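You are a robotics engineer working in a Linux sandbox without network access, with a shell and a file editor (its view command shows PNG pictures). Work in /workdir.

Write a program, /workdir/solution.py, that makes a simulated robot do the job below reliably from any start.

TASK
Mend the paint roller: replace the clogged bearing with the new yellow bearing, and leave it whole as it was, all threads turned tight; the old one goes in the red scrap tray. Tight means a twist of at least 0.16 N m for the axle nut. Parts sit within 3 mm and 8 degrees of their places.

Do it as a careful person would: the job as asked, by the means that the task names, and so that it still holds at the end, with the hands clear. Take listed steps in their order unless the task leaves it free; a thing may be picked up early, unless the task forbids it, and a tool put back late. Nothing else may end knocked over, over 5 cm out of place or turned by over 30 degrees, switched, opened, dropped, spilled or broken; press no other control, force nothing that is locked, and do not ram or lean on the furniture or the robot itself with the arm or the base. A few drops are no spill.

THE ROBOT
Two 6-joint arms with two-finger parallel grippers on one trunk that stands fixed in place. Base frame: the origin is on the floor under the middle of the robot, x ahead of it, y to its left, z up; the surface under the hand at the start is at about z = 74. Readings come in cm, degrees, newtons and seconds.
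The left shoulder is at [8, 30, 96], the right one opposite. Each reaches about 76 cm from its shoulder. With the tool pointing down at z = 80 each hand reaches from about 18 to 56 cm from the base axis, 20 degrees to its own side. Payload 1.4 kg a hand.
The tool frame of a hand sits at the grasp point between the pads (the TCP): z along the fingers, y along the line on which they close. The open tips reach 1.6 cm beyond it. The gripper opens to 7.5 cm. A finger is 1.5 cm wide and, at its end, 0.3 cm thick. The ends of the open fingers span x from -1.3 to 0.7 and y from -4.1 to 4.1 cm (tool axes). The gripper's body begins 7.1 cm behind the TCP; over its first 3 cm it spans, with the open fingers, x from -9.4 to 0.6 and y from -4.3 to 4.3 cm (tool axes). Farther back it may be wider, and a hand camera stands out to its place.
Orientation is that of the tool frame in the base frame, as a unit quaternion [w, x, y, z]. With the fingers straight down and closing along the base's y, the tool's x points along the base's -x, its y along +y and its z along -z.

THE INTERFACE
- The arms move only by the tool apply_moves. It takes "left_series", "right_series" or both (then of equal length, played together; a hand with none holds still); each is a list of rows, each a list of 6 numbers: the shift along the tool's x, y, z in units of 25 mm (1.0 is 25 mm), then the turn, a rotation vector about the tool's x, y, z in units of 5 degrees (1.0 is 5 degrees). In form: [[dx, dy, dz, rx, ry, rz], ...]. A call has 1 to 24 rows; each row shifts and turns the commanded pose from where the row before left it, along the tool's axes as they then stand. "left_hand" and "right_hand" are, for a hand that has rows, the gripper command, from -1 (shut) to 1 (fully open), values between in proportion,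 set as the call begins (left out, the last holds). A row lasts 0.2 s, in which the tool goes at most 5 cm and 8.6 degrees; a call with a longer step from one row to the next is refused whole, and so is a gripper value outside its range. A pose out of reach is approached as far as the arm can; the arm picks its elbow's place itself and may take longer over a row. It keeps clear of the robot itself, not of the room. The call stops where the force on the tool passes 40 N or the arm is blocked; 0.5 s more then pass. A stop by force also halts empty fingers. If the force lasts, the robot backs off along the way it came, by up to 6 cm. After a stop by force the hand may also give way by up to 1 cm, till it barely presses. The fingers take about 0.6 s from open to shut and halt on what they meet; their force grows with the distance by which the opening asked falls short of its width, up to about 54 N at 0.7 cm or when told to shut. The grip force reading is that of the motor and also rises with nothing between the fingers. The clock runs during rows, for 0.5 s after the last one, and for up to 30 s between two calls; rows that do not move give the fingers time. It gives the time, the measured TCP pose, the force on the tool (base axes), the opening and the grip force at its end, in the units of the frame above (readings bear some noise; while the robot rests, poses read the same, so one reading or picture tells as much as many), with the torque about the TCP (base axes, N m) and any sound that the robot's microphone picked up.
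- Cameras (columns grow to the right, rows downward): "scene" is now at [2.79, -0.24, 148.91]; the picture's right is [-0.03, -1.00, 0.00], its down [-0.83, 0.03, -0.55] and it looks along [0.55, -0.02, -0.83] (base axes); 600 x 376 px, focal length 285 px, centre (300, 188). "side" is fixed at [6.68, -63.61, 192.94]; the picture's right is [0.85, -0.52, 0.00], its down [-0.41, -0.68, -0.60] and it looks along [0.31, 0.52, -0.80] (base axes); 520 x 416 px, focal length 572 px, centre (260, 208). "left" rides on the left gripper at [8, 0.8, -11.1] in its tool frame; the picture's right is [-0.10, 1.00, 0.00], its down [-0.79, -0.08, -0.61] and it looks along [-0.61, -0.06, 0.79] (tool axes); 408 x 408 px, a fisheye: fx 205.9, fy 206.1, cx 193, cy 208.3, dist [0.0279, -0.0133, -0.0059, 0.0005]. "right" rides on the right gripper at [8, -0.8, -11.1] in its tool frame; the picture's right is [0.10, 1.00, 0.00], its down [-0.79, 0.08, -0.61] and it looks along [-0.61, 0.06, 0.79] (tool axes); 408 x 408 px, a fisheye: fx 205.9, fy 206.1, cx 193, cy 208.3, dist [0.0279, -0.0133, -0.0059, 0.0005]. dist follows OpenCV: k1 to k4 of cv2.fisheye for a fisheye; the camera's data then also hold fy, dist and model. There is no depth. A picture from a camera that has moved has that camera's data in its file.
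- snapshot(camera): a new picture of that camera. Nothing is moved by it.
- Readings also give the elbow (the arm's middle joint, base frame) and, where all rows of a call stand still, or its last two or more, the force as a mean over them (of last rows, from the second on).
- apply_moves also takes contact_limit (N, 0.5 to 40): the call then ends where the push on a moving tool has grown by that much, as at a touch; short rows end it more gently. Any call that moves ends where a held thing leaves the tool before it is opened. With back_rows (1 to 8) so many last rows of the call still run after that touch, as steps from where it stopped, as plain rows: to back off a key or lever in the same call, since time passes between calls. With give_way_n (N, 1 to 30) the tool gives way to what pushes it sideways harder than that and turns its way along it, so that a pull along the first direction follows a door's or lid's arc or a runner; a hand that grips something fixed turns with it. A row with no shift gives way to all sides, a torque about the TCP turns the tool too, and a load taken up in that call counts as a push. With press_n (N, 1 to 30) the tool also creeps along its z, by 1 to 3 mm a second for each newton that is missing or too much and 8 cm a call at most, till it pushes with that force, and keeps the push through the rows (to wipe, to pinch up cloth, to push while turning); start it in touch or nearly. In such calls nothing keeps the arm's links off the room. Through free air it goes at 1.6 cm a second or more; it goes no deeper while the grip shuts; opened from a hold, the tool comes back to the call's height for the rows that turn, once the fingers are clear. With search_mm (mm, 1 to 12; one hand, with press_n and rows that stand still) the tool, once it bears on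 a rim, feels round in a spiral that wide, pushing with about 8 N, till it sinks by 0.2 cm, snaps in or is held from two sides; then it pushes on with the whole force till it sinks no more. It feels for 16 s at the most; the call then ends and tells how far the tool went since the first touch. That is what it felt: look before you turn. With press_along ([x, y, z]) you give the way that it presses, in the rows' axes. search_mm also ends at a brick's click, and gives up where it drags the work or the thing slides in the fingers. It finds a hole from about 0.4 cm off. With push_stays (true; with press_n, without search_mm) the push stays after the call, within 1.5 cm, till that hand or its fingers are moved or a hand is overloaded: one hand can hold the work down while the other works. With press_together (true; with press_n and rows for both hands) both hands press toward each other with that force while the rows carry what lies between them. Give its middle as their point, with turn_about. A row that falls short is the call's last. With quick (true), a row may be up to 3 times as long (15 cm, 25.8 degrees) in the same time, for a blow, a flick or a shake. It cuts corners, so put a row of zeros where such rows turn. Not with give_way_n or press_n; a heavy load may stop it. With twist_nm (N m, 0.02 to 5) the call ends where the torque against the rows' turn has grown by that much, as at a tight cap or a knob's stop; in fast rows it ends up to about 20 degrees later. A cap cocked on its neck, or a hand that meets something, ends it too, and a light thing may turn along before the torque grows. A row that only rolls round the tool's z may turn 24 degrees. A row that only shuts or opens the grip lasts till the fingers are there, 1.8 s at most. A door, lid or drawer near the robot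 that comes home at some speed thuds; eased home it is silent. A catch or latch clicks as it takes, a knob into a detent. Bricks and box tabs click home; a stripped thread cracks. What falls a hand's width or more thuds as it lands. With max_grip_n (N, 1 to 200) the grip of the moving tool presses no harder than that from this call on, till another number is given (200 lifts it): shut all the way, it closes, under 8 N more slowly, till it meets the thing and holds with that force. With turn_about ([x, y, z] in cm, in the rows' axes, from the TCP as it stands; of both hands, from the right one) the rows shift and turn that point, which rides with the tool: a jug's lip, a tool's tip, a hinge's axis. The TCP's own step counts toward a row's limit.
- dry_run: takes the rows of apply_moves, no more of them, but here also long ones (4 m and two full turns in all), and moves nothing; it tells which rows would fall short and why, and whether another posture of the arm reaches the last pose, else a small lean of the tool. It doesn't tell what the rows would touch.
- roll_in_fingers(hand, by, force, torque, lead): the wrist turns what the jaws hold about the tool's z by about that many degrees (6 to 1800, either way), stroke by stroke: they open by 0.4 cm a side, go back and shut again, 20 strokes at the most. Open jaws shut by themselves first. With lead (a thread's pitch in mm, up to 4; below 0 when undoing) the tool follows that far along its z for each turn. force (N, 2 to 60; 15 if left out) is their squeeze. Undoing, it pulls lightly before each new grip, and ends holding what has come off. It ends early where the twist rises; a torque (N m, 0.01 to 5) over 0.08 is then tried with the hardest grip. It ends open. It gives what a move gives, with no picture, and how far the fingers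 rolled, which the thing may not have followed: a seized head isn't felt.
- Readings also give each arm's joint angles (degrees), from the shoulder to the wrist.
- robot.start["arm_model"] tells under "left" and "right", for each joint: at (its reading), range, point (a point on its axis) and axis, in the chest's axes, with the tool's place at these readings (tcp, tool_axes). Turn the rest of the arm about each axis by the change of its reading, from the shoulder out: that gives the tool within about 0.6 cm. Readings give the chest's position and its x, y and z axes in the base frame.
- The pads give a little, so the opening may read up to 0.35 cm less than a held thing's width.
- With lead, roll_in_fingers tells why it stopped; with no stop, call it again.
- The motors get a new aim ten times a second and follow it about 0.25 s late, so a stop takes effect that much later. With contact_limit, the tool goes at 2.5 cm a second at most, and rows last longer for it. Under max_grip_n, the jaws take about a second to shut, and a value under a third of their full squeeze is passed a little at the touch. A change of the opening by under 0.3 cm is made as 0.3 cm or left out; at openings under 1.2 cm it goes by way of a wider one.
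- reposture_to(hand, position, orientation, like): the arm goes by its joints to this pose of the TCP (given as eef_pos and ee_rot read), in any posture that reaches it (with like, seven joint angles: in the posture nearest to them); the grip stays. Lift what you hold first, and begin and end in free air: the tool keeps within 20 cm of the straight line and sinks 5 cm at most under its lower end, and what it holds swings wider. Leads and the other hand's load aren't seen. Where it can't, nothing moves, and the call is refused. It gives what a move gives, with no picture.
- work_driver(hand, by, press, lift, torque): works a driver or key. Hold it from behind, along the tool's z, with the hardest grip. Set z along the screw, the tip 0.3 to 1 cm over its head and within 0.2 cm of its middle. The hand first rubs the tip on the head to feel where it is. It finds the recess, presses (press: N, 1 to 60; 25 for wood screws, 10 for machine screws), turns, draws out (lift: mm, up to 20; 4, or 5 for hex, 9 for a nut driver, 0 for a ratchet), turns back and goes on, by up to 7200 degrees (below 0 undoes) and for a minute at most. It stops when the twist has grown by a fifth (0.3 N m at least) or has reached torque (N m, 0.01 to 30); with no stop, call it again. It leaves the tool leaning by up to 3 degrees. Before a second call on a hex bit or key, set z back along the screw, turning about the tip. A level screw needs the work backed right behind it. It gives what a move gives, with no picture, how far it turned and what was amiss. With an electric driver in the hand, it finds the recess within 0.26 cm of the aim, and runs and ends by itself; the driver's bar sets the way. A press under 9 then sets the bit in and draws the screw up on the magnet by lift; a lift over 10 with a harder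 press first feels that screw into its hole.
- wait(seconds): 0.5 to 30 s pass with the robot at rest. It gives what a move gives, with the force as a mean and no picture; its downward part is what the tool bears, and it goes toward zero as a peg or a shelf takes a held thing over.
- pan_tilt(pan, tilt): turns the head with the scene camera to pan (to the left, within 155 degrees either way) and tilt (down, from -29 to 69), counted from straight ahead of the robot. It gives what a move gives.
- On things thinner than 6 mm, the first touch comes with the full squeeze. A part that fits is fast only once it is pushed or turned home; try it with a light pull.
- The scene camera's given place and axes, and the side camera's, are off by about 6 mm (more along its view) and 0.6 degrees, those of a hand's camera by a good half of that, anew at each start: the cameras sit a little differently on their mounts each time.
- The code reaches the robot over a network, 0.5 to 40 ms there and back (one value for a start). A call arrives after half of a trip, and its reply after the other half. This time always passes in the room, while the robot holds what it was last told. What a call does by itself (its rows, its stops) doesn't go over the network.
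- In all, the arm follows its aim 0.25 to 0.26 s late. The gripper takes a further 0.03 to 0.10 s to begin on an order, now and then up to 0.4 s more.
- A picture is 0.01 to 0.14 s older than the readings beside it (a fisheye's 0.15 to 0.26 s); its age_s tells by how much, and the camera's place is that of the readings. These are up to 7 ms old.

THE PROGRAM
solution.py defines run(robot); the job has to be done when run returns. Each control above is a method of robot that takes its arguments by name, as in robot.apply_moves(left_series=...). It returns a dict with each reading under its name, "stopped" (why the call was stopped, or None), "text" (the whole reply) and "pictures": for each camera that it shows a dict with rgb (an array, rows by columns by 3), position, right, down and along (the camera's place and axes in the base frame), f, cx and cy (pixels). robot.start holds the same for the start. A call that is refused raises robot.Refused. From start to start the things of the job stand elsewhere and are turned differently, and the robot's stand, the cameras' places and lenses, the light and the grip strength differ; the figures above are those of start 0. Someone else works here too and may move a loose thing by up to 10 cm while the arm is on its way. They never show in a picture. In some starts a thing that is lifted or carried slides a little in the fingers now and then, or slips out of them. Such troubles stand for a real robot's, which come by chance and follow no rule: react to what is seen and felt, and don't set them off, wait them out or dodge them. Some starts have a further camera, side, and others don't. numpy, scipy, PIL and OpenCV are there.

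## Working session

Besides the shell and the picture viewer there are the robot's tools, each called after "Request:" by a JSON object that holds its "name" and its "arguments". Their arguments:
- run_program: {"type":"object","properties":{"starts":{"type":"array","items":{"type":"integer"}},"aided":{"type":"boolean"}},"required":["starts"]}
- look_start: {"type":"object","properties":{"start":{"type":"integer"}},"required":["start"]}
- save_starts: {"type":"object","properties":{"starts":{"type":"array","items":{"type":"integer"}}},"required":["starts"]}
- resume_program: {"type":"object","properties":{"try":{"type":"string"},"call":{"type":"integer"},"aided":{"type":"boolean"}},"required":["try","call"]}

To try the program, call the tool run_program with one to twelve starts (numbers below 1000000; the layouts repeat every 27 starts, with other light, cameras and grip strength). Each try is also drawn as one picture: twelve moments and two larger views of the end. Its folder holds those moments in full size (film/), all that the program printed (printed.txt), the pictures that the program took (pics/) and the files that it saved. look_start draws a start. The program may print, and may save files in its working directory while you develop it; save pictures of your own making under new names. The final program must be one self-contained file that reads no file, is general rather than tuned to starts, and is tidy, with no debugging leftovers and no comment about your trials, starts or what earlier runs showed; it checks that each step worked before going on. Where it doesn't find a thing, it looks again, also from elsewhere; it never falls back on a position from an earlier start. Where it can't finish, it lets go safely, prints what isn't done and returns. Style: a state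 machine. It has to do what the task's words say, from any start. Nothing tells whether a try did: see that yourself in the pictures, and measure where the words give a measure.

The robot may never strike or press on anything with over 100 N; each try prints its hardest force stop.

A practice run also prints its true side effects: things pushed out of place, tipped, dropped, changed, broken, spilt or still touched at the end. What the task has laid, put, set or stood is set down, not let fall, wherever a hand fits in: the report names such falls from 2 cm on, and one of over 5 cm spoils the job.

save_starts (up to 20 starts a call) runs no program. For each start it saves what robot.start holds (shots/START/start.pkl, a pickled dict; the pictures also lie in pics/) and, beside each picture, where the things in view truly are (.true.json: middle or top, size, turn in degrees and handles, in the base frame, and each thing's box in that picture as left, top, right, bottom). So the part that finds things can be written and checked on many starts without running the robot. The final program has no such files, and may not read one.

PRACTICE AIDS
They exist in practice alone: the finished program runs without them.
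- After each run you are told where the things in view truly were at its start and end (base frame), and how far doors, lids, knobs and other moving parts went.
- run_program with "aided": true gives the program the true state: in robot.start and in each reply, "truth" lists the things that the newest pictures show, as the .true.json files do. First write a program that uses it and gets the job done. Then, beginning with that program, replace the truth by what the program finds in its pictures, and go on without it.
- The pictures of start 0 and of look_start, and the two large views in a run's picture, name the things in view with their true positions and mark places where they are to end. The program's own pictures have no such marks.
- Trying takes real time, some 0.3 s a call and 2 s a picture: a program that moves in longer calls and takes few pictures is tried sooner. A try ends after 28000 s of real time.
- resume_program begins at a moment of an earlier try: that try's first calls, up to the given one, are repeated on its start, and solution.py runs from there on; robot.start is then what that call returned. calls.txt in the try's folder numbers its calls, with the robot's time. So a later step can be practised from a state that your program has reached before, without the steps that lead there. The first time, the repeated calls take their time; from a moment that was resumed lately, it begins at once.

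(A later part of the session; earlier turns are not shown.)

```bash
cd /workdir && cat src/f_job.py
```

```text
# ---------------------------------------------------------------- the job

THREAD = 0.87                    # how far the nut rises till it is off
STROKE = 150.0                   # the wrist's turn, in degrees, between two grips of the nut
RISE = 0.15 * STROKE / 360       # the nut's way in a stroke
TIGHT, TIGHT_ENOUGH = 0.34, 0.28       # twists as they are read, with up to 0.1 N m of the wrist's own friction
CENTRED = 0.2                    # how far from the axle the sleeve may be seen
MOST_TROUBLES = 12


class Job:
    """The state machine: each state is a method that returns the next one."""

    def __init__(self, robot):
        self.link, self.bench = Link(robot), Bench()
        self.hands = [Hand(self.link, side, self.bench) for side in ("left", "right")]
        self.hand = None                   # the one that works on the roller
        self.threaded, self.tight, self.strokes = True, False, 0
        self.misplaced, self.reseats = None, 0         # a part on the axle that has to be put on anew
        self.reserved = {}
        self.entry = None                  # where, from the plate's middle, parts have been found to go on the axle

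    def run(self):
        state, troubles = self.survey, 0
        while state:
            try:
                state = state()
            except (Trouble, np.linalg.LinAlgError) as trouble:
                print(f"Trouble: {trouble}.")
                troubles += 1
                state = self.recover if troubles <= MOST_TROUBLES else self.give_up

    def choose(self):
        """Picks the next step by what is on the axle."""
        bench = self.bench
        if bench.stack != bench.mended[:len(bench.stack)] or self.misplaced in bench.stack:
            return self.unscrew if bench.stack[-1] is bench.nut else self.take_off
        if bench.stack != bench.mended:
            return self.put_on
        if not self.tight:
            return self.screw_on
        return self.finish if bench.in_tray else self.scrap

    # -- finding things

    def survey(self):
        for hand in self.hands:
            hand.stand_by()
        for pan, tilt in ((0, 55), (-30, 58), (30, 58), (-60, 58), (60, 58), (0, 40)):
            self.link.call("pan_tilt", pan=pan, tilt=tilt)
            self.link.call("wait", seconds=0.5)
            view = self.link.view("scene")
            board = find_board(view, lambda pose: sum((hand.body(pose) for hand in self.hands), []))
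            if board:
                break
        else:
            raise Trouble("the work board is nowhere in sight")
        for hand in self.hands:
            hand.board = board
        view.pose = board.inv @ view.pose
        self.bench.tray = find_tray(view, [])
        self.hand = max(self.hands, key=lambda hand: hand.plan_grasp(self.bench.nut)[1])
        self.use(self.hand)
        return self.search

    def use(self, hand):
        """Gets the other hand out of the way, and this one ready."""
        for other in self.hands:
            if other is not hand:
                other.park()
        if not hand.calibrated:
            hand.calibrate(np.zeros(3) if hand is self.hand else np.array([4.0, -44.0, 0.0]))
        return hand

    def lookouts(self):
        """Views of the board, one after another, from more and more places."""
        for roll in (0, 60, -60):
            for y in (-14, -28, 0):
                yield self.hand, self.use(self.hand).overlook(np.array([4.0, y, 0.0]), roll)
        for hand in self.hands:
            if hand is not self.hand:
                for y in (-28, -42):
                    yield hand, self.use(hand).overlook(np.array([4.0, y, 0.0]))

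    def search(self):
        """Finds the parts whose places are not known."""
        lost = [part for part in self.bench.parts if part.pose is None]
        for hand, view in self.lookouts() if lost else ():
            for part in lost:
                part.pose = part.pose or hand.spot(part, view)
            if all(part.pose for part in lost):
                break
        for part in lost:
            if part.pose is None:
                raise Trouble(f"the {part.name} is nowhere in sight")
        return self.choose if self.reserved else self.reserve

    def seen_on_axle(self, part, height):
        """Looks from above, from up to three sides, whether a part is the top one on the axle."""
        hand = self.use(self.hand)
        part.pose = upright(*hand.plate.p[:2], height)
        return any(hand.measure(part, hand.overlook(np.zeros(3), roll), 0.13) for roll in (0, 50, -50))

    def inspect(self):
        """Checks what is known against fresh views: a part may have been moved, or have fallen on the axle."""
        bench = self.bench
        while bench.stack and not self.seen_on_axle(bench.stack[-1], bench.stack[-1].pose.p[2]):
            bench.stack.pop().pose = None
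            self.tight = False
        view = self.hand.overlook(np.array([4.0, -14.0, 0.0]))
        for part in bench.parts:
            if part.pose is None and len(bench.stack) < 4 and part.seat == bench.mended[len(bench.stack)].seat:
                if self.seen_on_axle(part, part.seat + THREAD * (part is bench.nut)):
                    bench.stack.append(part)
                    self.threaded = part is bench.nut
                else:
                    part.pose = None
            elif part.pose and part not in bench.stack and not (part is bench.clogged and bench.in_tray):
                if not self.hand.measure(part, view):
                    part.pose = None
        return self.search

    # -- when something has gone wrong

    def empty(self, hand):
        """Sets down what a hand holds, or notes that it is gone, and lifts the hand clear."""
        bench, part = self.bench, hand.held
        if part and hand.grips(part):
            if hand.from_axle(hand.pose @ hand.grip) < 2:
                self.lift_clear(hand)
            return self.put_aside(hand)
        if part:
            part.pose = hand.held = None
            bench.stack = [other for other in bench.stack if other is not part]
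        if hand.opening == 0:
            hand.set_opening(max(hand.width + 1.0, part.opening if part else 0))
        below = ABOVE_AXLE + 2 - hand.pose.p[2]
        if hand.calibrated and below > 0:
            with suppress(Trouble):
                hand.move(hand.pose.shifted((below if hand.from_axle(hand.pose) < 3.5 else 3) * UP), speed=0.8)

    def recover(self):
        if self.hand is None or not self.hand.calibrated:
            return self.survey
        if self.threaded and self.hand.held is self.bench.nut:
            self.hand.held = None
        for hand in self.hands:
            self.empty(hand)
        return self.inspect

    def give_up(self):
        bench = self.bench
        for hand in self.hands if self.hand else ():
            for step in (self.empty, Hand.lower_and_open, Hand.park):
                with suppress(Trouble, np.linalg.LinAlgError):
                    step(hand)
        undone = [f"the {part.name} is not on the axle" for part in bench.mended if part not in bench.stack]
        undone += ["the nut is not tightened"] * (not self.tight) + ["the clogged bearing is not in the tray"] * (not bench.in_tray)
        print("Not done:", "; ".join(undone) or "the hands are not parked")

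    # -- loose parts

    def room_at(self, spots, part):
        """The share that spots have of the room that a part needs; the hand needs much of it beside tall things."""
        bench = self.bench
        things = [(self.hand.plate((x, 0, 0)), 2.0, 4.0 if x and part.wall else 9.0) for x in range(0, 20, 3)]
        things += [(bench.tray.p, 8.0, 3.5)] if bench.tray else []
        for other in bench.parts:
            place = self.reserved.get(other) if other in bench.stack else other.pose and other.pose.p
            if other is not part and place is not None:
                together = {part, other} in ({bench.sleeve, bench.new}, {bench.sleeve, bench.clogged})
                things.append((place, other.radius, 9.0 if together else 3.5))
        return np.min([(np.linalg.norm((spots - place)[:, :2], axis=1) - radius - part.radius) / gap
                       for place, radius, gap in things], axis=0)

    def spots_for(self, hand, part, grip, receiver=None, lean=None):
        """The places on the board that a hand, and a receiver with that lean, can reach; the best first."""
        spots = level_grid((BOARD[0] + 3, 15, -44, PLATE[2] - 3.9), 1.0).reshape(-1, 3)
        spots = spots[(spots[:, 0] > BOARD[0] + 1 + part.pieces[0][0]) & (hand.distance(spots) < hand.span(grip))]
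        far = np.linalg.norm(spots, axis=1)
        if receiver not in (None, hand):
            far = np.maximum(hand.distance(spots), receiver.distance(spots))
        if receiver:
            far = far + 20 * (receiver.distance(spots) > receiver.span(part.grip(lean)))
        room = self.room_at(spots, part)
        return spots[np.argsort(far / 80 - np.minimum(room, 1.0) + 9 * (room < 0.25))]

    def receiver_of(self, part):
        return (self.scrapper(), 30) if part is self.bench.clogged else ()

    def reserve(self):
        """Shares out the room on the board among the parts that will come off."""
        for part in self.bench.stack * 4:
            for spot in self.spots_for(self.hand, part, part.grip(), *self.receiver_of(part))[:1]:
                self.reserved[part] = spot
        return self.choose

    def put_aside(self, hand, *receiver):
        """Sets the held part down on the best place that the hand gets well at."""
        part = hand.held
        spots = self.spots_for(hand, part, hand.grip, *(receiver or self.receiver_of(part)))
        spots = spots[self.room_at(spots, part) > 0.15][:80]
        for least in (0.4, 0.05):
            for spot in spots:
                if hand.plan_release(part, spot, hand.grip)[1] > least:
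                    return hand.set_down(spot)
        raise Trouble(f"there is no free place for the {part.name}")

    def fetch(self, part, hand, leans):
        """Picks up a loose part; if it is out of that hand's reach, it is first moved nearer."""
        for _ in range(3):
            lean, score = hand.best_lean(part, leans)
            if score >= 0:
                return self.use(hand).pick_up(part, lean)
            options = [(*h.best_lean(part, (part.lean,) if part.wall else (part.lean, 10, 25, 40)), h) for h in (hand, *self.hands)]
            lean, score, helper = max(options, key=lambda option: option[1])
            self.use(helper).pick_up(part, lean)
            self.put_aside(helper, hand, leans[-1])
        raise Trouble(f"the {part.name} cannot be brought within reach")

    # -- the nut

    def at_nut(self, angle, rise=0.0):
        """The tool's pose on the nut, at an angle from the middle of the wrist's range."""
        nut = self.bench.nut
        return upright(*nut.pose.p + rise * UP, self.hand.outward(nut.pose.p) + angle) @ nut.grip().inv

    def turn_wrist(self, to, rise=(0.0, 0.0), step=7.5, **options):
        """Turns the hand about the nut to an angle, in rows of `step` degrees, going from one height to another."""
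        hand = self.hand
        now = wrapped(heading_of(hand.tool_at(hand.aim)) - hand.outward(self.bench.nut.pose.p))
        hand.move(*[self.at_nut(*row) for row in np.linspace((now, rise[0]), (to, rise[1]), int(abs(to - now) / step) + 2)],
                  speed=2.7, **options)

    def regrip_nut(self, angle):
        hand, nut = self.hand, self.bench.nut
        hand.set_opening(nut.width + 1.3)
        self.turn_wrist(angle, (0.5, 0.5))
        hand.move(self.at_nut(angle, 0.1), speed=0.2, rest=0)
        hand.settle(self.at_nut(angle), 0.12, 0.1)
        hand.shut(50)
        if not hand.grips(nut):
            raise Trouble("the fingers missed the nut")

    def measure_nut(self):
        """Corrects the nut's place by sight; returns its height over its seat, by its parallax against the end bearing."""
        hand, nut, below = self.hand, self.bench.nut, self.bench.end_bearing
        view, z = hand.look(), nut.pose.p[2]
        if hand.measure(below, view):
            pose, agreement, _ = nut.fit(view, upright(*below.pose.p[:2], z), (0.04, 0.04, 0.4, 0.3, 0.3))
            z = pose.p[2] if agreement > 0.6 else z
        nut.pose.p[2] = np.clip((nut.pose.p[2] + z) / 2, nut.seat, nut.seat + THREAD + 0.1)
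        hand.measure(nut, view)
        return z - nut.seat

    def nut_is_free(self):
        """A light pull tells whether the nut has left its thread."""
        hand = self.hand
        tool, before = hand.tool_at(hand.aim), hand.pose.p[2]
        hand.move(tool.shifted(0.7 * UP), speed=0.4)
        free = hand.pose.p[2] - before > 0.3
        if not free:
            hand.move(tool)
        return free

    def unscrew(self):
        hand, nut = self.hand, self.bench.nut
        self.threaded, self.tight = True, False
        hand.approach(nut)
        for count in range(36):
            self.regrip_nut(-STROKE / 2)
            self.turn_wrist(STROKE / 2, (0, RISE))
            nut.pose = nut.pose.shifted(RISE * UP)
            if nut.pose.p[2] > nut.seat + THREAD + 0.03 and count % 2 == 0:
                nut.pose.p[2] = nut.seat + THREAD + 0.04
                hand.hold(nut)
                if self.nut_is_free():
                    self.threaded = False
                    return self.set_aside
                hand.held = None
            if count % 4 == 3:
                self.measure_nut()
        raise Trouble("the nut does not come off")

    def screw_on(self):
        """Runs the nut down, stroke by stroke, till the twist rises."""
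        hand, nut = self.hand, self.bench.nut
        self.threaded = True
        if hand.held:
            hand.held, nut.pose = None, upright(*nut.pose.p[:2], nut.seat + THREAD - 0.1)
            hand.shut(50)
        else:
            hand.approach(nut)
            self.regrip_nut(STROKE / 2)
        for count in range(24):
            try:
                self.turn_wrist(-STROKE / 2, (-0.1, -0.1 - RISE), 7.5 if nut.pose.p[2] > nut.seat + 0.2 else 3.5, twist_nm=0.2)
            except Stopped:
                break
            nut.pose.p[2] = max(nut.pose.p[2] - RISE, nut.seat)
            if count % 3 == 0:
                self.measure_nut()
            self.regrip_nut(STROKE / 2)
        return self.tighten

    def tighten(self):
        """Turns the nut by small steps till the twist is there, or till the fingers roll over its corners."""
        hand, nut, most = self.hand, self.bench.nut, 0.0
        hand.set_opening(nut.width + 1.3)
        hand.move(hand.pose.shifted(0.6 * UP), speed=0.3)
        self.measure_nut()
        self.regrip_nut(30)
        for angle in np.arange(28.5, -30, -1.5):
            self.turn_wrist(angle)
            twist = hand.reading("ft_torque")[2]
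            most = max(most, twist)
            if most > TIGHT or most > max(TIGHT_ENOUGH, twist + 0.1):
                break
        hand.let_go(nut, nut.pose)
        if most < TIGHT_ENOUGH:
            self.strokes += 1
            if self.strokes % 4 == 0:
                raise Trouble("the nut does not get tight")
        elif self.measure_nut() > 0.4:
            self.misplaced = nut
            raise Trouble("the nut has jammed above its seat")
        else:
            self.tight = True
        return self.choose

    # -- taking the roller apart

    def take_off(self):
        part = self.bench.stack[-1]
        self.hand.take(part, higher=0.2 if part is self.bench.end_bearing else 0.0)
        return self.set_aside

    def lift_clear(self, hand):
        """Lifts the held part along the axle till it is seen above it."""
        part, heading = hand.held, heading_of(hand.pose)
        if part.wall and (hand.pose @ hand.grip).p[2] < HUB_TOP:
            hand.carry(upright(*hand.plate.p[:2], HUB_TOP + 2, heading), 0.4)
            hand.held_pose()
        for _ in range(3):
            hand.carry(upright(*hand.plate.p[:2], ABOVE_AXLE, heading), 0.5)
            if hand.held_pose().p[2] > AXLE_TOP + 0.5:
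                self.bench.stack = [other for other in self.bench.stack if other is not part]
                self.misplaced = None if part is self.misplaced else self.misplaced
                return
        raise Trouble(f"the {part.name} does not come off the axle")

    def set_aside(self):
        self.lift_clear(self.hand)
        self.put_aside(self.hand)
        return self.choose

    # -- putting it together

    def slip_over(self, place, edge, heading):
        """Lowers the held part past an edge at that height; where it catches, it lifts and tries beside. Returns where."""
        hand = self.hand
        through = edge - (0.22 if hand.held is self.bench.nut else 0.4)
        for count in range(28):
            spot = place + 0.07 * np.sqrt(count) * np.array([np.cos(2.4 * count), np.sin(2.4 * count)])
            if hand.tap(upright(*spot, edge, heading), 0.8) < through:
                return spot
        raise Trouble(f"the {hand.held.name} does not go on")

    def put_on(self):
        """Fetches the next part and threads it on the axle; the sleeve also has to go over the bearing's hub."""
        hand, bench = self.hand, self.bench
        part = bench.mended[len(bench.stack)]
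        self.fetch(part, hand, (part.lean,))
        heading, score = hand.plan_axle(part, hand.grip)
        if score < 0:
            raise Trouble(f"the {part.name} lies badly in the fingers")
        hand.travel(upright(*hand.plate.p[:2], ABOVE_AXLE, heading) @ hand.grip.inv)
        hand.held_pose()
        place = hand.plate.p[:2]
        if part is bench.sleeve:
            hand.align(upright(*place, AXLE_TOP + 1.0, heading), 0.3, 2)
            hand.carry(upright(*place, HUB_TOP + 1.2, heading))
            hand.held_pose()
            self.slip_over(place, HUB_TOP, heading)
        else:
            if self.entry is None:
                self.entry = 0.1 * unit((hand.shoulder - hand.plate.p)[:2])
            self.entry = self.slip_over(place + self.entry, AXLE_TOP, heading) - place
        bench.stack.append(part)
        return self.screw_on if part is bench.nut else self.seat

    def seat(self):
        """Lowers the held part to its seat, lets go, and checks that it sits there."""
        hand, bench, part = self.hand, self.bench, self.hand.held
        goal = upright(*hand.plate.p[:2], part.seat, heading_of(hand.pose))
        above = 0.9 if part is bench.end_bearing else 0.4
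        for _ in range(3):
            hand.carry(goal.shifted((above + 0.2) * UP), 0.4)
            hand.align(goal.shifted(above * UP), 0.1, 2)
            hand.carry(goal.shifted(-0.35 * UP), 0.2)
            if hand.held_pose().p[2] < part.seat + 0.35:
                break
        else:
            self.misplaced = bench.sleeve if part is bench.end_bearing else None
            raise Trouble(f"the {part.name} does not get down to its seat")
        hand.let_go(part, goal)
        if not hand.measure(part, hand.look()):
            raise Trouble(f"the {part.name} is not seen on its seat")
        if part is bench.sleeve and hand.from_axle(part.pose) > CENTRED and self.reseats < 3:
            self.reseats += 1
            hand.take(part)
            return self.seat
        return self.choose

    # -- the scrap

    def scrapper(self):
        """The hand that is nearer to the tray."""
        tray = self.bench.tray.p if self.bench.tray else np.array([9.0, BOARD[2], 0.0])
        return min(self.hands, key=lambda hand: hand.distance(tray))

    def locate_tray(self, hand):
        bench = self.bench
        point = bench.tray.p if bench.tray else np.array([9.0, BOARD[2] + 8, 0.0])
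        for roll, y in ((0, 0), (50, 0), (-50, 0), (0, 12)):
            tray = find_tray(hand.overlook(point + (0, y, 0), roll), hand.solids(bench.tray))
            if tray:
                bench.tray = tray
                return
        raise Trouble("the scrap tray is nowhere in sight")

    def tray_is_there(self, hand):
        view, ring = hand.look(), self.bench.tray(4 * circle(30) + TRAY_FLOOR * UP)
        ring = ring[view.sees(ring, hand.solids(self.bench.tray))]
        return len(ring) > 0 and view.look_up(red(*tints(view)), view.project(ring)).mean() > 0.75

    def scrap(self):
        bench, hand = self.bench, self.scrapper()
        self.locate_tray(self.use(hand))
        self.fetch(bench.clogged, hand, (10, 25, 35))
        for _ in range(3):
            hand.bring_over(bench.tray(TRAY_FLOOR * UP))
            if self.tray_is_there(hand):
                break
            self.locate_tray(hand)
        hand.set_down(bench.tray(TRAY_FLOOR * UP), 0.15)
        if not self.tray_is_there(hand):
            raise Trouble("the clogged bearing is not seen in the tray")
        bench.in_tray = True
        return self.choose

    def finish(self):
        for hand in self.hands:
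            hand.park()
        print("Done: the roller is whole with its new bearing, the nut is tight, and the clogged bearing is in the tray.")


def run(robot):
    Job(robot).run()
```

```bash
cd /workdir && cat src/c_parts.py src/b_board.py
```

```text
# ---------------------------------------------------------------- the roller's parts

AXLE_TOP, HUB_TOP = 15.25, 4.7
ABOVE_AXLE = AXLE_TOP + 1.5
TRAY, TRAY_HEIGHT, TRAY_FLOOR = (-5.0, 5.0, -5.0, 5.0), 2.2, 0.4
SEARCHED = (-20.0, 26.0, -69.0, 17.0)      # the board and the table round it
PAD = np.array([0.05, 0.0, 1.15])      # where the pads pinch a part, in the tool frame


def soft(x):
    return np.clip(0.5 + x, 0, 1)


def tints(view):
    """Each pixel's greenness, blueness and brightness: logarithms, counted from those of the board's wood."""
    if view.tints is None:
        r, g, b = np.moveaxis(np.log(blur(view.rgb, 0.7) + 10), 2, 0)
        tint = np.stack([g - r, b - (r + g) / 2, (r + g + b) / 3], -1)
        x, y = np.meshgrid(np.arange(-7, 25), np.arange(-44, -5))
        spots = np.c_[x.ravel(), y.ravel(), np.zeros(x.size)]
        wood = view.look_up(tint, view.project(spots[view.sees(spots, [])]))
        view.tints = tint - (np.median(wood, axis=0) if len(wood) > 20 else (-0.24, -0.5, 4.75))
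    return np.moveaxis(view.tints, 2, 0)


def golden(green, blue, light):
    return np.maximum(soft((-0.22 - blue) / 0.25), soft((light - 0.35) / 0.2) * soft((0.15 - blue) / 0.1)) * soft((green + 0.25) / 0.15)


def red(green, blue, light):
    return soft((-0.4 - green) / 0.2)


def black(green, blue, light):
    return soft((blue - 0.2) / 0.2) * soft((-0.3 - light) / 0.5)


def cream(green, blue, light):
    return soft((blue - 0.13) / 0.12) * soft((light + 0.35) / 0.4) * soft((0.46 - blue) / 0.14)


def grey(green, blue, light):
    return soft((blue - 0.13) / 0.12) * soft((light + 0.55) / 0.4)


class Part:
    """A stack of cylinders (radius, from, to) about a bore; its pose is that of the middle of its underside.

    seat: its height on the axle; pinch: the pads' height on it; width: the opening that is read on it;
    lean: the hand's lean there; wall: for a tube that is pinched by its wall, how far that is from its middle.
    """

    def __init__(self, name, pieces, bore, colour, seat, pinch, width, lean, wall=0.0):
        self.name, self.pieces, self.bore, self.colour = name, pieces, bore, colour
        self.seat, self.pinch, self.width, self.lean, self.wall = seat, pinch, width, lean, wall
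        self.radius, self.height = max(p[0] for p in pieces), max(p[2] for p in pieces)
        self.opening = width + (1.0 if wall else 2.1)
        self.pose = None

    def solids(self, pose=None):
        return [Cylinder(pose or self.pose, *piece) for piece in self.pieces]

    def grip(self, lean=None):
        """Its pose in the tool frame when it is taken as planned."""
        axes = tool_axes(0, self.lean if lean is None else lean)
        return Pose((0, self.wall, self.pinch) - axes @ PAD, axes).inv

    def edges(self, eye):
        """Its silhouette and the rim of its bore in its own frame: points, tangents and outward directions."""
        edges = []
        for radius, low, high in self.pieces:
            ring = circle(int(20 + 14 * radius))
            for z, up in ((low, -UP), (high, UP)):
                edges.append(np.hstack([radius * ring + z * UP, np.cross(UP, ring), ring + up]))
            if np.hypot(*eye[:2]) > radius:
                for side in (-1, 1):
                    angle = np.arctan2(eye[1], eye[0]) + side * np.arccos(radius / np.hypot(*eye[:2]))
                    out = np.array([np.cos(angle), np.sin(angle), 0])
                    line = line_points(radius * out + low * UP, radius * out + high * UP, int((high - low) / 0.3) + 1)
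                    edges.append(np.hstack([line, np.tile(np.r_[UP, out], (len(line), 1))]))
        edges = np.vstack(edges)
        for solid in self.solids(Pose()):
            edges = edges[~solid.hides(edges[:, :3], eye, 9.0)]
        if not -0.5 < eye[2] < self.height + 0.5:
            ring = circle(int(10 + 14 * self.bore))
            rim = self.bore * ring + (self.height if eye[2] > 0 else 0) * UP
            edges = np.vstack([edges, np.hstack([rim, np.cross(UP, ring), -ring])])
        return edges[:, :3], edges[:, 3:6], edges[:, 6:]

    def fit(self, view, guess, spread, solids=(), pivot=0.0):
        """Its pose in a picture, the share of its outline that agrees, and how well its colour does.

        The guess has that spread along its own axes, and about its x and y at the height `pivot`.
        """
        def pose_at(step):
            return guess @ Pose(step[:3] + pivot * UP, turn([step[3], step[4], 0])) @ Pose(-pivot * UP)

        def outline(step):
            pose = pose_at(step)
            points, tangents, outward = self.edges(pose.inv(view.pose.p))
            seen = view.sees(pose(points), solids)
            normals = view.normals(points, tangents, outward, pose.inv @ view.pose)[seen]
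            return lambda s: view.project(pose_at(s)(points[seen])) + s[5] * normals, normals

        likeness = self.colour(*tints(view))
        colours = blur(view.rgb, 0.6)
        step, _, agreement = fit_outline(view, outline, np.diag(np.r_[spread, 0.25] ** 2), likeness, colours, 7, 3.0,
                                         ((3, 1.2), (2, 0.6), (2, 0.4), (2, 0.4)))
        pixels_at, normals = outline(step)
        colour = view.look_up(likeness, pixels_at(step) - 2.5 * normals).mean() if len(normals) else 0.0
        return pose_at(step), agreement, colour

    def likely_places(self, view, solids):
        """Where a picture shows the part's colour in a patch of its size."""
        likeness, grid = self.colour(*tints(view)), level_grid(SEARCHED, 0.5)
        maps = [level_map(view, likeness, grid + z * UP, solids) for z in np.linspace(0.5, self.height - 1, 4)]
        around = disc(self.radius + 2.5, 0.5) & ~disc(self.radius + 1.0, 0.5)
        level = np.mean(maps, axis=0)
        return peaks(mean_over(level, disc(self.radius, 0.5)) - mean_over(level, around), grid, 4, 0.25)


def disc(radius, spacing):
    return np.linalg.norm(level_grid((-7, 7, -7, 7), spacing), axis=-1) <= radius


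def peaks(score, grid, count, least):
    """The places of a map's highest peaks."""
    top = (score >= cv2.dilate(score, np.ones((9, 9), np.uint8))) & (score > least)
    return grid[top][np.argsort(-score[top])[:count]]


def level_map(view, image, grid, solids):
    """An image's values at the points of a grid; zero where they are hidden."""
    seen = view.sees(grid.reshape(-1, 3), solids).reshape(grid.shape[:2])
    return view.look_up(image, view.project(grid)) * seen


def find_tray(view, solids):
    """The scrap tray's pose in a picture, or None."""
    redness, grid = red(*tints(view)), level_grid(SEARCHED, 0.5, TRAY_HEIGHT / 2)
    score = mean_over(level_map(view, redness, grid, solids), disc(TRAY[1], 0.5))
    for place in peaks(score, grid, 2, 0.5):
        def pose_at(step):
            return upright(*place[:2] + step[:2], 0, step[2])

        def outline(step):
            pose = pose_at(step)
            points, outward = slab_edges(TRAY, (0, TRAY_HEIGHT), 0.5, pose.inv(view.pose.p))
            seen = view.sees(pose(points), solids)
            normals = view.normals(points, np.cross(outward, UP), outward, pose.inv @ view.pose)[seen]
            return lambda s: view.project(pose_at(s)(points[seen])), normals

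        step, _, agreement = fit_outline(view, outline, np.diag([1.0, 1.0, 400.0]), redness, blur(view.rgb, 0.6), 7, 3.0)
        if agreement > 0.5:
            return pose_at(step)


def circle(count):
    angles = np.arange(count) * 2 * np.pi / count
    return np.c_[np.cos(angles), np.sin(angles), np.zeros(count)]


def roller_parts():
    """The sleeve counts as one part with the core inside it: the fingers pinch both their walls."""
    bearing = ((2.3, 0, 0.5), (1.25, 0.5, 1.7))
    return (Part("clogged bearing", bearing, 0.45, grey, 3.0, 1.2, 2.4, -12),
            Part("new bearing", bearing, 0.45, golden, 3.0, 1.2, 2.4, -12),
            Part("sleeve", ((2.8, 0.3, 9.6), (2.5, 0, 9.9)), 1.92, cream, 3.5, 9.55, 1.3, 20, wall=2.1),
            Part("end bearing", ((1.25, 0, 0.6), (2.31, 0.6, 1.1)), 0.44, black, 12.9, 1.07, 4.5, 10),
            Part("nut", ((0.75, 0, 0.5), (1.31, 0.5, 1.5)), 0.4, golden, 14.0, 0.92, 2.55, 10))


def frame_solids(plate):
    """The roller's frame: axle, wire, handle and base plate."""
    along = plate @ Pose(HANDLE_HEIGHT * UP, turn([0, 90, 0]))
    return [Cylinder(plate, 0.38, 0, AXLE_TOP), Cylinder(plate @ Pose((5.5, 0, 0)), 0.6, 0, 9.8), Cylinder(along, 1.8, 7, 20)]


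def tray_walls(tray):
    return [Box(tray @ upright(0, 0, 0, heading), (TRAY[1] - 0.3, TRAY[2], 0), (TRAY[1], TRAY[3], TRAY_HEIGHT))
            for heading in (0, 90, 180, 270)]


# ---------------------------------------------------------------- the board and the fingers in a picture
# Work frame: the origin is on the board's top under the axle, x points along the handle, z up.

BOARD_HEIGHT = 74.9                # about, in the base frame
BOARD = (-8.0, 26.0, -57.0, 5.0)
PLATE = (-3.48, 19.05, -3.98, 3.98)
TABLE_TOP, PLATE_TOP = -0.9, 0.8
HANDLE, HANDLE_HEIGHT = (7.0, 19.0, -1.2, 1.2), 9.3
BOARD_EDGE_Z = (-0.37, 0.0)        # the height of the outline where a side faces the camera, and where not
PLATE_EDGE_Z = (0.54, PLATE_TOP)

# A finger's outline in the tool frame, y counted outward from its pad.
FINGER_BACK = np.array([[-0.77, 0, 0.95], [-1.67, 0, -0.1], [-2.32, 0, -1.15], [-3.07, 0, -2.35]])
FINGER_FRONT = np.array([[0.86, 0.165, 0.75], [0.86, 0.45, -1.05], [0.86, 0.786, -2.15],
                         [0.86, 1.476, -3.75], [0.86, 2.016, -5.05]])


def slab_edges(bounds, heights, spacing, eye):
    """Points on the outline of a flat box, and their outward normals."""
    x0, x1, y0, y1 = bounds
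    corners = np.array([(x0, y0), (x1, y0), (x1, y1), (x0, y1), (x0, y0)])
    points, normals = [], []
    for a, b in zip(corners[:-1], corners[1:]):
        outward = unit([b[1] - a[1], a[0] - b[0], 0])
        z = heights[0] if (eye[:2] - a) @ outward[:2] > 0 else heights[1]
        points.append(line_points((*a, z), (*b, z), int(np.linalg.norm(b - a) / spacing))[1:-1])
        normals.append(np.tile(outward, (len(points[-1]), 1)))
    return np.vstack(points), np.vstack(normals)


def woodiness(view):
    warmth = (view.rgb[..., 0] - view.rgb[..., 2]) / (view.rgb.sum(2) + 30)
    return blur(np.clip((warmth - 0.03) / 0.12, 0, 1), 1.2)


def inset(bounds, points):
    """How far points lie inside a rectangle."""
    x0, x1, y0, y1 = bounds
    x, y = points[..., 0], points[..., 1]
    return np.minimum(np.minimum(x - x0, x1 - x), np.minimum(y - y0, y1 - y))


def level_grid(bounds, spacing, z=0.0):
    x0, x1, y0, y1 = bounds
    x, y = np.meshgrid(np.arange(x0, x1 + 1e-6, spacing), np.arange(y0, y1 + 1e-6, spacing), indexing="ij")
    return np.stack([x, y, np.full(x.shape, float(z))], -1)


def mean_over(image, region):
    """At each pixel, the image's mean over a region about it."""
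    return cv2.filter2D(np.asarray(image, np.float32), -1, region / region.sum())


def find_board(view, robot_solids):
    """The work frame in the base frame, from a picture of the head's camera, or None."""
    grid = level_grid((-40, 130, -110, 110), 1.0, BOARD_HEIGHT)
    seen = view.sees(grid.reshape(-1, 3), robot_solids(Pose())).reshape(grid.shape[:2])
    wood = np.where(seen, view.look_up(woodiness(view), view.project(grid)), 0.5)
    bluish = blur(np.clip(5 * (view.rgb[..., 2] - view.rgb[..., 0]) / (view.rgb.sum(2) + 30) - 0.5, 0, 1), 1.0)
    blue = view.look_up(bluish, view.project(grid + HANDLE_HEIGHT * UP))
    best, board = -1.0, None
    for heading in range(0, 360, 3):
        near = upright(0, 0, 0, heading).inv(level_grid((-66, 66, -66, 66), 1.0))
        edge, plate = inset(BOARD, near), inset(PLATE, near)
        score = (mean_over(wood, abs(edge - 2) < 2) - mean_over(wood, abs(edge + 2) < 2)
                 + 0.4 * (mean_over(wood, edge > 0) - mean_over(wood, plate > 0)) + mean_over(blue, inset(HANDLE, near) > 0))
        if score.max() > best:
            best, board = score.max(), upright(*grid.reshape(-1, 3)[score.argmax()], heading)

    camera = board.inv @ view.pose
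    H = derivative(lambda d: camera.step_to(Pose().nudged(d).inv @ camera), 6)
    spread = np.eye(9) * 1e-4
    spread[:6, :6] = H @ np.diag(np.array([1.2, 1.2, 0.7, 0.5, 0.5, 2.0]) ** 2) @ H.T
    solids = frame_solids(Pose()) + [Cylinder(Pose(), 2.8, 3, 15)] + robot_solids(board)
    step, _, agreement = fit_camera(view, camera, np.zeros(3), spread, solids)
    fitted = view.pose @ camera.nudged(step[:6]).inv
    if agreement > 0.55:
        return upright(*fitted.p[:2], (fitted.p[2] + 2 * BOARD_HEIGHT) / 3, turn_of(fitted.R)[2])


def fit_camera(view, camera, plate, spread, solids):
    """Fits a camera's pose and the base plate's place (x, y, heading) to the edges of the board and the plate."""
    board_points, board_normals = slab_edges(BOARD, BOARD_EDGE_Z, 0.7, camera.p)
    plate_points, plate_normals = slab_edges(PLATE, PLATE_EDGE_Z, 0.4, camera.p)
    outward = np.vstack([board_normals, -plate_normals])

    def points_at(step):
        x, y, heading = plate + step[6:]
        return np.vstack([board_points, upright(x, y, 0, heading)(plate_points)])

    def outline(step):
        points, pose = points_at(step), camera.nudged(step[:6])
        seen = view.sees(points, solids, pose)
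        normals = view.normals(points, np.cross(outward, UP), outward, pose)[seen]
        return lambda s: view.project(points_at(s)[seen], camera.nudged(s[:6])), normals

    rough = np.trace(spread[3:6, 3:6]) > 0.8 or np.trace(spread[:3, :3]) > 0.2
    warmth = blur(view.rgb[..., 0] - view.rgb[..., 2], 0.7)
    return fit_outline(view, outline, spread, woodiness(view) if rough else None, warmth, 12, 3.0,
                       ((6, 2.5), (4, 1.5), (3, 0.8), (2, 0.4), (2, 0.3)))


def fit_mount(view, given, width):
    """The camera's true pose in the tool frame, from the outline of the open fingers, and the share that agrees."""
    points, tangents, outward = [], [], []
    for side in (-1, 1):
        for edge, out in ((FINGER_BACK, -side), (FINGER_FRONT, side)):
            corners = (edge + [0, width / 2, 0]) * [1, side, 1]
            for a, b in zip(corners[:-1], corners[1:]):
                points.append(line_points(a, b, 6))
                tangents.append(np.tile(unit(b - a), (6, 1)))
                outward.append(np.tile([0.0, out, 0.0], (6, 1)))
    points, tangents, outward = np.vstack(points), np.vstack(tangents), np.vstack(outward)

    def outline(step):
        return lambda s: view.project(points, given.nudged(s)), view.normals(points, tangents, outward, given.nudged(step))

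    darkness = -blur(np.minimum(view.rgb.mean(2), 110), 0.7)
    step, _, agreement = fit_outline(view, outline, np.eye(6), None, darkness, 12, 1 / 6,
                                     ((14, 4), (8, 2), (4, 1), (3, 0.5), (3, 0.5)))
    return given.nudged(step), agreement


def hand_mask(view, mount, width):
    """The pixels of a hand camera that lie in the lens's circle and are not covered by the gripper."""
    h, w = view.rgb.shape[:2]
    covered = np.zeros((h, w), np.uint8)
    for side in (-1, 1):
        finger = np.vstack([[[0.2, 0, 1.6], [0.8, 0.2, 1.6]], FINGER_FRONT, [[0.86, 2.5, -7.0], [0.86, 0, -7.0], [-6, 0, -6.0]],
                            FINGER_BACK[::-1]])
        outline = view.project((finger + [0, width / 2, 0]) * [1, side, 1], mount)
        cv2.fillConvexPoly(covered, cv2.convexHull(np.round(outline).astype(np.int32)), 1)
    rail = view.project(line_points((0.8, -7, -6.6), (0.8, 7, -6.6), 15), mount)
    body = np.vstack([rail, [[rail[-1, 0] - 40, h], [rail[0, 0] + 40, h]]])
    cv2.fillPoly(covered, [np.round(body).astype(np.int32)], 1)
    rows, columns = np.mgrid[:h, :w]
    in_circle = np.hypot(columns - view.centre[0], rows - view.centre[1]) < 1.04 * view.focal[0]
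    in_circle &= (np.minimum(rows, h - 1 - rows) > 3) & (np.minimum(columns, w - 1 - columns) > 3)
    return in_circle & (cv2.dilate(covered, np.ones((5, 5), np.uint8)) == 0)
```

```bash
cd /workdir && cat dev/resume.py dev/x3.py dev/freeze.py dev/build.sh dev/harness.py dev/summ.sh dev/seg.sh
```

```text
def resumed(robot, name):
    F=pickle.load(open(f'/workdir/frozen/{name}.pkl','rb'))
    job=thaw(F['job'],robot,globals()); DEV['B']=true_board(F['start']); DEV['n']=F['n']; DEV['start']=F['start']
    return job
def devsave(robot): pickle.dump({'start':DEV.get('start',robot.start),'log':LOG},open('log.pkl','wb'))
SEEN={}
def tell(job,tag,cams=None,keys=('sleeve','core','yellow')):
    T={}
    for cam in cams or (job.hand.side,'scene'):
        job.link.view(cam); T.update({t['name']:t for t in DEV['truth']})
        if all(any(k in n for n in T) for k in keys): break
    print('##',tag,' | '.join(f"{k} {DEV['B'].inv(t['centre'])[:2]} t{t['tilt']} y{t['yaw']} z{t['foot_top_z'][0]-74.9:.1f}" for k in keys for n,t in T.items() if k in n and 'centre' in t))
    SEEN.update(T); return {k:t for k in keys for n,t in SEEN.items() if k in n}
STIFF=np.array([1.4,1.4,1.4,.17,.17,.17])
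def press(h,tip,force,twist=0):
    q=h.read_joints(); rise=derivative(lambda d:(h.tool_at(q+d)@tip).p[2],6)
    lead=-force*rise*.573/STIFF
    if twist: q=h.joints_for((h.tool_at(q)@tip).nudged([0,0,0,0,0,twist])@tip.inv,q)[0]
    h.play(np.linspace(h.command,q+h.trail.mean(0)+lead,7)[1:],3); h.aim=h.read_joints()
    show(h,'   press %d %d'%(force,twist))
def redo(robot,run,a,b):
    for x in pickle.load(open(f'/workdir/frozen/{run}_calls.pkl','rb'))[a:b]:
        if x[0]!='snapshot': r=getattr(robot,x[0])(**x[1])
    return r

def run(robot):
    try:
        job=resumed(robot,'027_start23_471'); h=job.hand; b=job.bench; S=b.sleeve
        job.link.reply=redo(robot,'027_start23',439,471)
        tell(job,'start'); place=h.plate.p[:2]
        for f in (2,4,8,12,16,20,25,30):
            press(h,h.grip,f); T=tell(job,'press %d'%f)
            if T['sleeve']['foot_top_z'][0]-74.9<3.65: break
        press(h,h.grip,0); tell(job,'eased'); h.held_pose()
        h.carry(upright(*place,7,heading_of(h.pose)),.4); tell(job,'lifted')
    except Exception: pexc()
    finally: devsave(robot)

# ---- dev: freeze / thaw of the job's state
import pickle, io, types
def freeze(job, G):
    class P(pickle.Pickler):
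        def persistent_id(self, o):
            if o is job.link.robot: return ('robot',)
            if isinstance(o,(type,types.FunctionType)) and G.get(getattr(o,'__name__',''),None) is o and getattr(o,'__module__','')==G['Job'].__module__: return ('g',o.__name__)
    f=io.BytesIO(); reply=job.link.reply
    job.link.reply={k:v for k,v in reply.items() if k not in('pictures','truth')}
    P(f,3).dump(job); job.link.reply=reply; return f.getvalue()
def thaw(data, robot, G):
    class U(pickle.Unpickler):
        def persistent_load(self, p): return robot if p[0]=='robot' else G[p[1]]
    return U(io.BytesIO(data)).load()
#!/bin/bash
cd /workdir; cat src/*.py dev/harness.py "$@" > solution.py; python3 -m py_compile solution.py

# ---- dev harness
import pickle, time, traceback, builtins, functools
np.set_printoptions(precision=2, suppress=True, linewidth=220)
LOG=[]; DEV={'truth':[],'B':None,'n':0,'depth':0}
_out=open('out.txt','w')
def print(*a,**k): builtins.print(f"[{DEV['n']}]",*a,**k,file=_out,flush=True)
def pexc(): print(traceback.format_exc())
_call=Link.call
def _logged(self,name,**k):
    r=_call(self,name,**k); DEV['n']+=1; LOG.append(('call',name,k,r))
    if name=='snapshot': DEV['truth']=r.get('truth',[])
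    if r.get('stopped'): print('STOPPED',r['stopped'])
    for l in r.get('text','').split('\n'):
        if 'sound' in l.lower() or 'heard' in l.lower(): print('SOUND',l)
    return r
Link.call=_logged
_look=Arm.take_view
def _look2(self,*a,**k):
    v=_look(self,*a,**k)
    parts={p.name:(p.pose.p.copy(),p.pose.R.copy()) for p in self.bench.parts if p.pose is not None}
    LOG.append(('look',self.side,dict(pose=(v.pose.p,v.pose.R),tool=(v.tool.p,v.tool.R),agree=v.agreement,width=self.width,state=self.state.copy(),n=DEV['n'],parts=parts,held=self.held and self.held.name),None))
    if v.agreement<0.6: print('   low board agreement',round(v.agreement,2))
    return v
Arm.take_view=_look2
NAMES={'nut':'axle nut','end bearing':'black end','sleeve':'sleeve','core':'core','clogged bearing':'clogged','new bearing':'new yellow'}
def true_of(part):
    for t in DEV['truth']:
        if NAMES[part.name] in t['name'] and 'centre' in t: return DEV['B'].inv(t['centre']),t['tilt'],t['foot_top_z'][0]-74.9
_fit=Part.fit
def _fit2(self,view,guess,*a,**k):
    r=_fit(self,view,guess,*a,**k); t=true_of(self) if DEV['B'] else None
    c=r[0]((0,0,self.height/2))
    print('     fit',self.name,r[0].p,'tilt %.1f'%angle_between(r[0].R[:,2],UP),'moved',r[0].p-guess.p,'agree %.2f col %.2f'%r[1:3],*(('| err',c-t[0],'tilt',t[1],'foot %.1f'%t[2]) if t else ()))
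    return r
Part.fit=_fit2
def trace(cls,*names):
    for name in names:
        def wrap(f,name=name):
            @functools.wraps(f)
            def g(self,*a,**k):
                print(' '*DEV['depth']+name,*[x.name if isinstance(x,Part) else x.p if isinstance(x,Pose) else x.side if isinstance(x,Arm) else x for x in a])
                DEV['depth']+=1
                try: return f(self,*a,**k)
                finally: DEV['depth']-=1
            return g
        if hasattr(cls,name): setattr(cls,name,wrap(getattr(cls,name)))
def after(cls,*names):
    for name in names:
        def wrap(f,name=name):
            def g(self,*a,**k):
                r=f(self,*a,**k); show(self if isinstance(self,Arm) else self.hand,'    after '+name); return r
            return g
        if hasattr(cls,name): setattr(cls,name,wrap(getattr(cls,name)))
def true_board(start):
    T={t['name']:t for t in start['truth']}; b=T['roller work board']; R=turn([0,0,b['yaw']+90])
    return Pose(np.r_[b['centre'][:2],74.9]+R@[-9,26,0],R)
def show(a,tag=''):
    p=a.pose@a.grip if a.held else a.pose; print(tag,'part' if a.held else 'tcp',p.p,'lag',(a.command-a.read_joints()).round(1),'F',a.reading('wrist_force'),'T',a.reading('ft_torque'),'w',a.width,a.reading('finger_force'))
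def devsave(robot): pickle.dump({'start':robot.start,'log':LOG},open('log.pkl','wb'))
trace(Job,'survey','search','recover','fetch','locate_tray','unscrew','take_off','set_aside','inspect','give_up','seat','put_on','slip_over','screw_on','tighten','scrap','finish')
trace(Hand,'calibrate','park','approach','set_down','let_go','align','travel')
after(Hand,'shut','carry','tap'); after(Job,'turn_wrist','nut_is_free')
def result(cls,*names):
    for name in names:
        def wrap(f,name=name):
            def g(self,*a,**k):
                r=f(self,*a,**k); print('    =',name,np.round(r,2) if isinstance(r,(float,np.ndarray)) else r); return r
            return g
        setattr(cls,name,wrap(getattr(cls,name)))
result(Hand,'approach','tap'); result(Job,'measure_nut','tray_is_there','seen_on_axle','slip_over')
_fin=Job.finish
def _fin2(self):
    r=_fin(self)
    if DEV['B']:
        self.link.call('pan_tilt',pan=0,tilt=55); self.link.view('scene'); truth_line(self)
        for t in DEV['truth']:
            if 'frame' in t['name'] or 'core' in t['name'] or 'tray' in t['name']: print('   TRUE',t['name'],DEV['B'].inv(t['centre']))
    return r
Job.finish=_fin2
_settle=Arm.settle
def _settle2(self,pose,*a,**k):
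    n=DEV['n']; e0=(self.pose@(a[2] if len(a)>2 else Pose())).step_to(pose); e=_settle(self,pose,*a,**k); print('      settle',DEV['n']-n,'calls',e0[:3],'->',e[:3],'%.1f deg'%np.linalg.norm(e[3:])); return e
Arm.settle=_settle2
_ft=find_tray
def find_tray(*a):
    r=_ft(*a); t=[t for t in DEV['truth'] if t['name']=='red scrap tray']
    print('   tray',r and (r.p,turn_of(r.R)[2].round(1)),t and DEV['B'].inv(t[0]['centre'])); return r
_cal=Hand.calibrate
def _cal2(self,*a):
    _cal(self,*a); print('   state',self.state[:6],'mount',self.given_mounts[0].step_to(self.true_mount))
Hand.calibrate=_cal2
def truth_line(self):
    for p in self.bench.parts:
        t=true_of(p)
        if t: print('   TRUE',p.name,t[0],'tilt',t[1],'foot %.1f'%t[2],'| believed',p.pose and p.pose.p)
_rec=Job.recover
def _rec2(self):
    if DEV['B']: self.link.view('scene'); truth_line(self)
    return _rec(self)
Job.recover=_rec2
def run(robot):
    try:
        if 'truth' in robot.start: DEV['B']=true_board(robot.start)
        Job(robot).run()
    except Exception: pexc()
    finally: devsave(robot)
#!/bin/bash
cd /workdir; for d in runs/$1*; do echo "== $d: $(grep -c 'after tap' $d/out.txt) taps; $(grep -o '^\[[0-9]*\] \(unscrew\|take_off\|put_on\|seat\|screw_on\|tighten\|scrap\|finish\|search\|give_up\)' $d/out.txt | sed 's/\[//; s/\] \(...\).*/\1/' | tr '\n' ' ')"; grep "STOP\|SOUND\|Trouble\|Error\|Not done" $d/out.txt | grep -v "stopped in row.*torque grew" | cut -c1-130 | head -${2:-8}; done
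#!/bin/bash
# seg.sh RUN a b [width]
awk -v a=$2 -v b=$3 '{n=substr($1,2,length($1)-2)+0; if(n>=a&&n<=b)print}' /workdir/runs/$1/out.txt | sed 's/  */ /g; s/\[ /[/g; s/ \]/]/g' | cut -c1-${4:-190}
```

```bash
cd /workdir && dev/summ.sh 027 6; dev/seg.sh 027_start25 462 490 170
```

```text
== runs/027_start16: 7 taps; 25sea 28uns 252tak 281tak 327tak 360put 436sea 447put 535sea 554put 657sea 693put 779scr 810tig 861scr 1031tig 1046scr 1107fin 
== runs/027_start17: 4 taps; 25sea 28uns 199tak 233tak 270tak 305put 341sea 364put 404sea 421put 451sea 480put 522scr 612tig 662scr 703tig 740scr 827fin 
== runs/027_start18: 4 taps; 25sea 28uns 205tak 236tak 277tak 330put 340sea 343put 379sea 416put 501sea 513put 552sea 566put 611scr 661tig 717scr 745tig 795scr 845tig 895scr 968tig 995scr 1079fin 
[334] Trouble: the new bearing is not where it was.
[968] STOPPED stopped in row 20 (left hand): the held thing left the tool; the commanded pose is now the measured one
== runs/027_start19: 5 taps; 25sea 28uns 212tak 242tak 277tak 309put 365sea 388put 463sea 478put 514sea 550put 587scr 613tig 664scr 710tig 762scr 806tig 856scr 897tig 956sea 956scr 1001tig 1037scr 1099fin 
[948] Trouble: the nut does not get tight.
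[1001] STOPPED stopped in row 4 (left hand): the held thing left the tool; the commanded pose is now the measured one
== runs/027_start20: 4 taps; 24sea 27uns 196tak 226tak 264tak 302put 345sea 370put 425sea 447put 498sea 523put 570scr 601tig 653scr 691tig 747scr 802tig 852scr 915tig 973sea 973scr 1011tig 1045scr 1106fin 
[965] Trouble: the nut does not get tight.
[1011] STOPPED stopped in row 1 (left hand): the held thing left the tool; the commanded pose is now the measured one
== runs/027_start21: 4 taps; 24sea 27uns 201tak 232tak 268tak 301put 344sea 361put 407sea 424put 481sea 491put 522scr 534tig 586scr 633tig 684scr 705tig 767scr 794tig 856sea 859scr 898tig 953scr 1001tig 1051scr 1091tig 1106scr 1179fin 
[849] Trouble: the nut does not get tight.
== runs/027_start22: 4 taps; 25sea 28uns 183tak 229tak 264tak 300put 334sea 347put 391sea 424sea 451put 479sea 515put 555scr 578tig 629scr 678tig 729scr 766tig 817scr 845tig 902sea 902scr 956tig 1006scr 1039tig 1091scr 1124tig 1176scr 1213tig 1240scr 1314fin 
[895] Trouble: the nut does not get tight.
[1213] STOPPED stopped in row 20 (left hand): the held thing left the tool; the commanded pose is now the measured one
== runs/027_start23: 2 taps; 24sea 27uns 210tak 256tak 297tak 331put 376sea 399put 471sea 598sea 667sea 720sea 773sea 826sea 879sea 932sea 985sea 1038sea 1091sea 1144sea 1197sea 1234giv 
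[222] STOPPED stopped in row 3 (left hand): the held thing left the tool; the commanded pose is now the measured one
[545] Trouble: the sleeve does not get down to its seat.
[651] Trouble: the new bearing is nowhere in sight.
[704] Trouble: the new bearing is nowhere in sight.
[757] Trouble: the new bearing is nowhere in sight.
[810] Trouble: the new bearing is nowhere in sight.
== runs/027_start24: 4 taps; 25sea 28uns 226tak 260tak 298tak 329put 396sea 410put 610sea 680sea 733sea 786sea 839sea 892sea 945sea 998sea 1051sea 1079put 1090sea 1143sea 1196sea 1233giv 
[586] Trouble: the sleeve has slipped out of the fingers.
[664] Trouble: the new bearing is nowhere in sight.
[717] Trouble: the new bearing is nowhere in sight.
[770] Trouble: the new bearing is nowhere in sight.
[823] Trouble: the new bearing is nowhere in sight.
[876] Trouble: the new bearing is nowhere in sight.
== runs/027_start25: 5 taps; 25sea 28uns 186tak 215tak 254tak 287put 327sea 341put 464sea 479put 488sea 488put 526sea 561put 615scr 666tig 718scr 740tig 790scr 845tig 897scr 963tig 984scr 1045fin 
[480] Trouble: the left hand finds no free way.
== runs/027_start26: 5 taps; 24sea 27uns 218tak 248tak 287tak 321put 365sea 434sea 434put 475sea 495put 543sea 553put 588sea 624put 655scr 735tig 787scr 822tig 873scr 902tig 964scr 1018tig 1045scr 1085sea 1085scr 1130fin 
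[412] Trouble: the new bearing does not get down to its seat.
[1018] STOPPED stopped in row 20 (left hand): the held thing left the tool; the commanded pose is now the measured one
[1076] Trouble: the scrap tray is nowhere in sight.
== runs/027_start39: 5 taps; 25sea 28uns 206tak 236tak 270tak 302put 450sea 470put 530sea 678sea 752sea 809sea 866sea 923sea 980sea 1037sea 1094sea 1151sea 1208sea 1265sea 1322sea 1363giv 
[626] Trouble: the sleeve does not get down to its seat.
[736] Trouble: the new bearing is nowhere in sight.
[793] Trouble: the new bearing is nowhere in sight.
[850] Trouble: the new bearing is nowhere in sight.
[907] Trouble: the new bearing is nowhere in sight.
[964] Trouble: the new bearing is nowhere in sight.
[464] fit sleeve [-0.22 -0.11 4.08] tilt 0.6 moved [-0. -0.01 0.] agree 0.89 col 0.97 | err [0.03 -0.01 -0.17] tilt 1 foot 4.2
[464] after tap part [-0.22 -0.09 4.05] lag [-0.2 0.9 -0.2 0.2 0. -0.2] F [-1.0, 0.4, 0.6] T [-0.02, 0.08, 0.04] w 1.29 16.8
[464] = tap 4.08
[464] = slip_over [-0.09 0.04]
[464] seat
[465] after carry part [-0.14 0.03 3.62] lag [-0.2 -1.2 -0.1 0.1 0.3 -0.5] F [3.5, -0.8, -1.6] T [-0.02, 0.05, 0.04] w 1.29 17.2
[465] align [-0.04 -0.01 3.9] 0.1 2
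[470] settle 5 calls [0.1 -0.03 0.28] -> [0.03 -0.02 -0.] 0.4 deg
[472] fit sleeve [-0.06 0.02 3.88] tilt 0.2 moved [0.05 -0.01 -0.] agree 0.90 col 0.96 | err [0.02 0.02 -0.17] tilt 0 foot 4.0
[473] after carry part [-0.03 -0.03 3.65] lag [-0. 1.1 0.9 -1.2 0.1 0.5] F [2.5, -0.7, 4.5] T [-0.05, 0.1, -0.07] w 1.29 17.0
[475] fit sleeve [-0.06 -0.02 3.68] tilt 0.0 moved [-0.04 -0.01 0.01] agree 0.92 col 0.97 | err [0.04 -0.01 -0.17] tilt 0 foot 3.9
[475] let_go sleeve [-0.04 -0.01 3.5]
[479] fit sleeve [-0.13 0.05 3.46] tilt 0.2 moved [-0.09 0.06 -0.04] agree 0.97 col 1.00 | err [-0.05 0.05 0.01] tilt 0 foot 3.5
[479] put_on
[479] fetch end bearing left (10,)
[479] park
[479] approach end bearing 10 0.0
[480] travel [-0.14 -9.91 4.24]
[480] Trouble: the left hand finds no free way.
[481] TRUE clogged bearing [-4. -15.1 0.8] tilt 0 foot 0.0 | believed [-4.09 -15. 0.]
[481] TRUE new bearing [0. 0. 3.8] tilt 0 foot 3.0 | believed [-0.1 0.02 3.]
[481] TRUE sleeve [-0.1 0. 8.4] tilt 0 foot 3.5 | believed [-0.13 0.05 3.5]
[481] TRUE end bearing [0.1 -10. 0.5] tilt 0 foot 0.0 | believed [0.01 -9.91 0.]
[481] TRUE nut [-5.4 -8.9 0.7] tilt 0 foot 0.0 | believed [-5.43 -8.76 0.]
[481] recover
[482] inspect
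[482] park
[482] travel [-7.36 2.07 21.25]
[485] fit sleeve [-0.08 0.04 3.47] tilt 0.4 moved [-0.03 0.06 -0.03] agree 1.00 col 0.99 | err [-0.01 0.05 0.02] tilt 0 foot 3.5
[485] = seen_on_axle True
[485] travel [-10.62 -5.8 21.25]
[488] fit clogged bearing [-4.09 -15.08 -0.] tilt 0.0 moved [-0.01 -0.08 -0.] agree 0.82 col 1.00 | err [-0.09 0.02 0.05] tilt 0 foot 0.0
[488] fit end bearing [0.03 -9.97 0.] tilt 0.0 moved [0.02 -0.06 0.] agree 0.95 col 0.98 | err [-0.07 0.03 0.05] tilt 0 foot 0.0
[488] fit nut [-5.41 -8.83 -0.01] tilt 0.0 moved [0.03 -0.07 -0.01] agree 0.71 col 1.00 | err [-0. 0.07 0.04] tilt 0 foot 0.0
[488] search
[488] put_on
[488] fetch end bearing left (10,)
[488] park
[488] approach end bearing 10 0.0
[489] travel [-0.12 -9.97 4.24]
```

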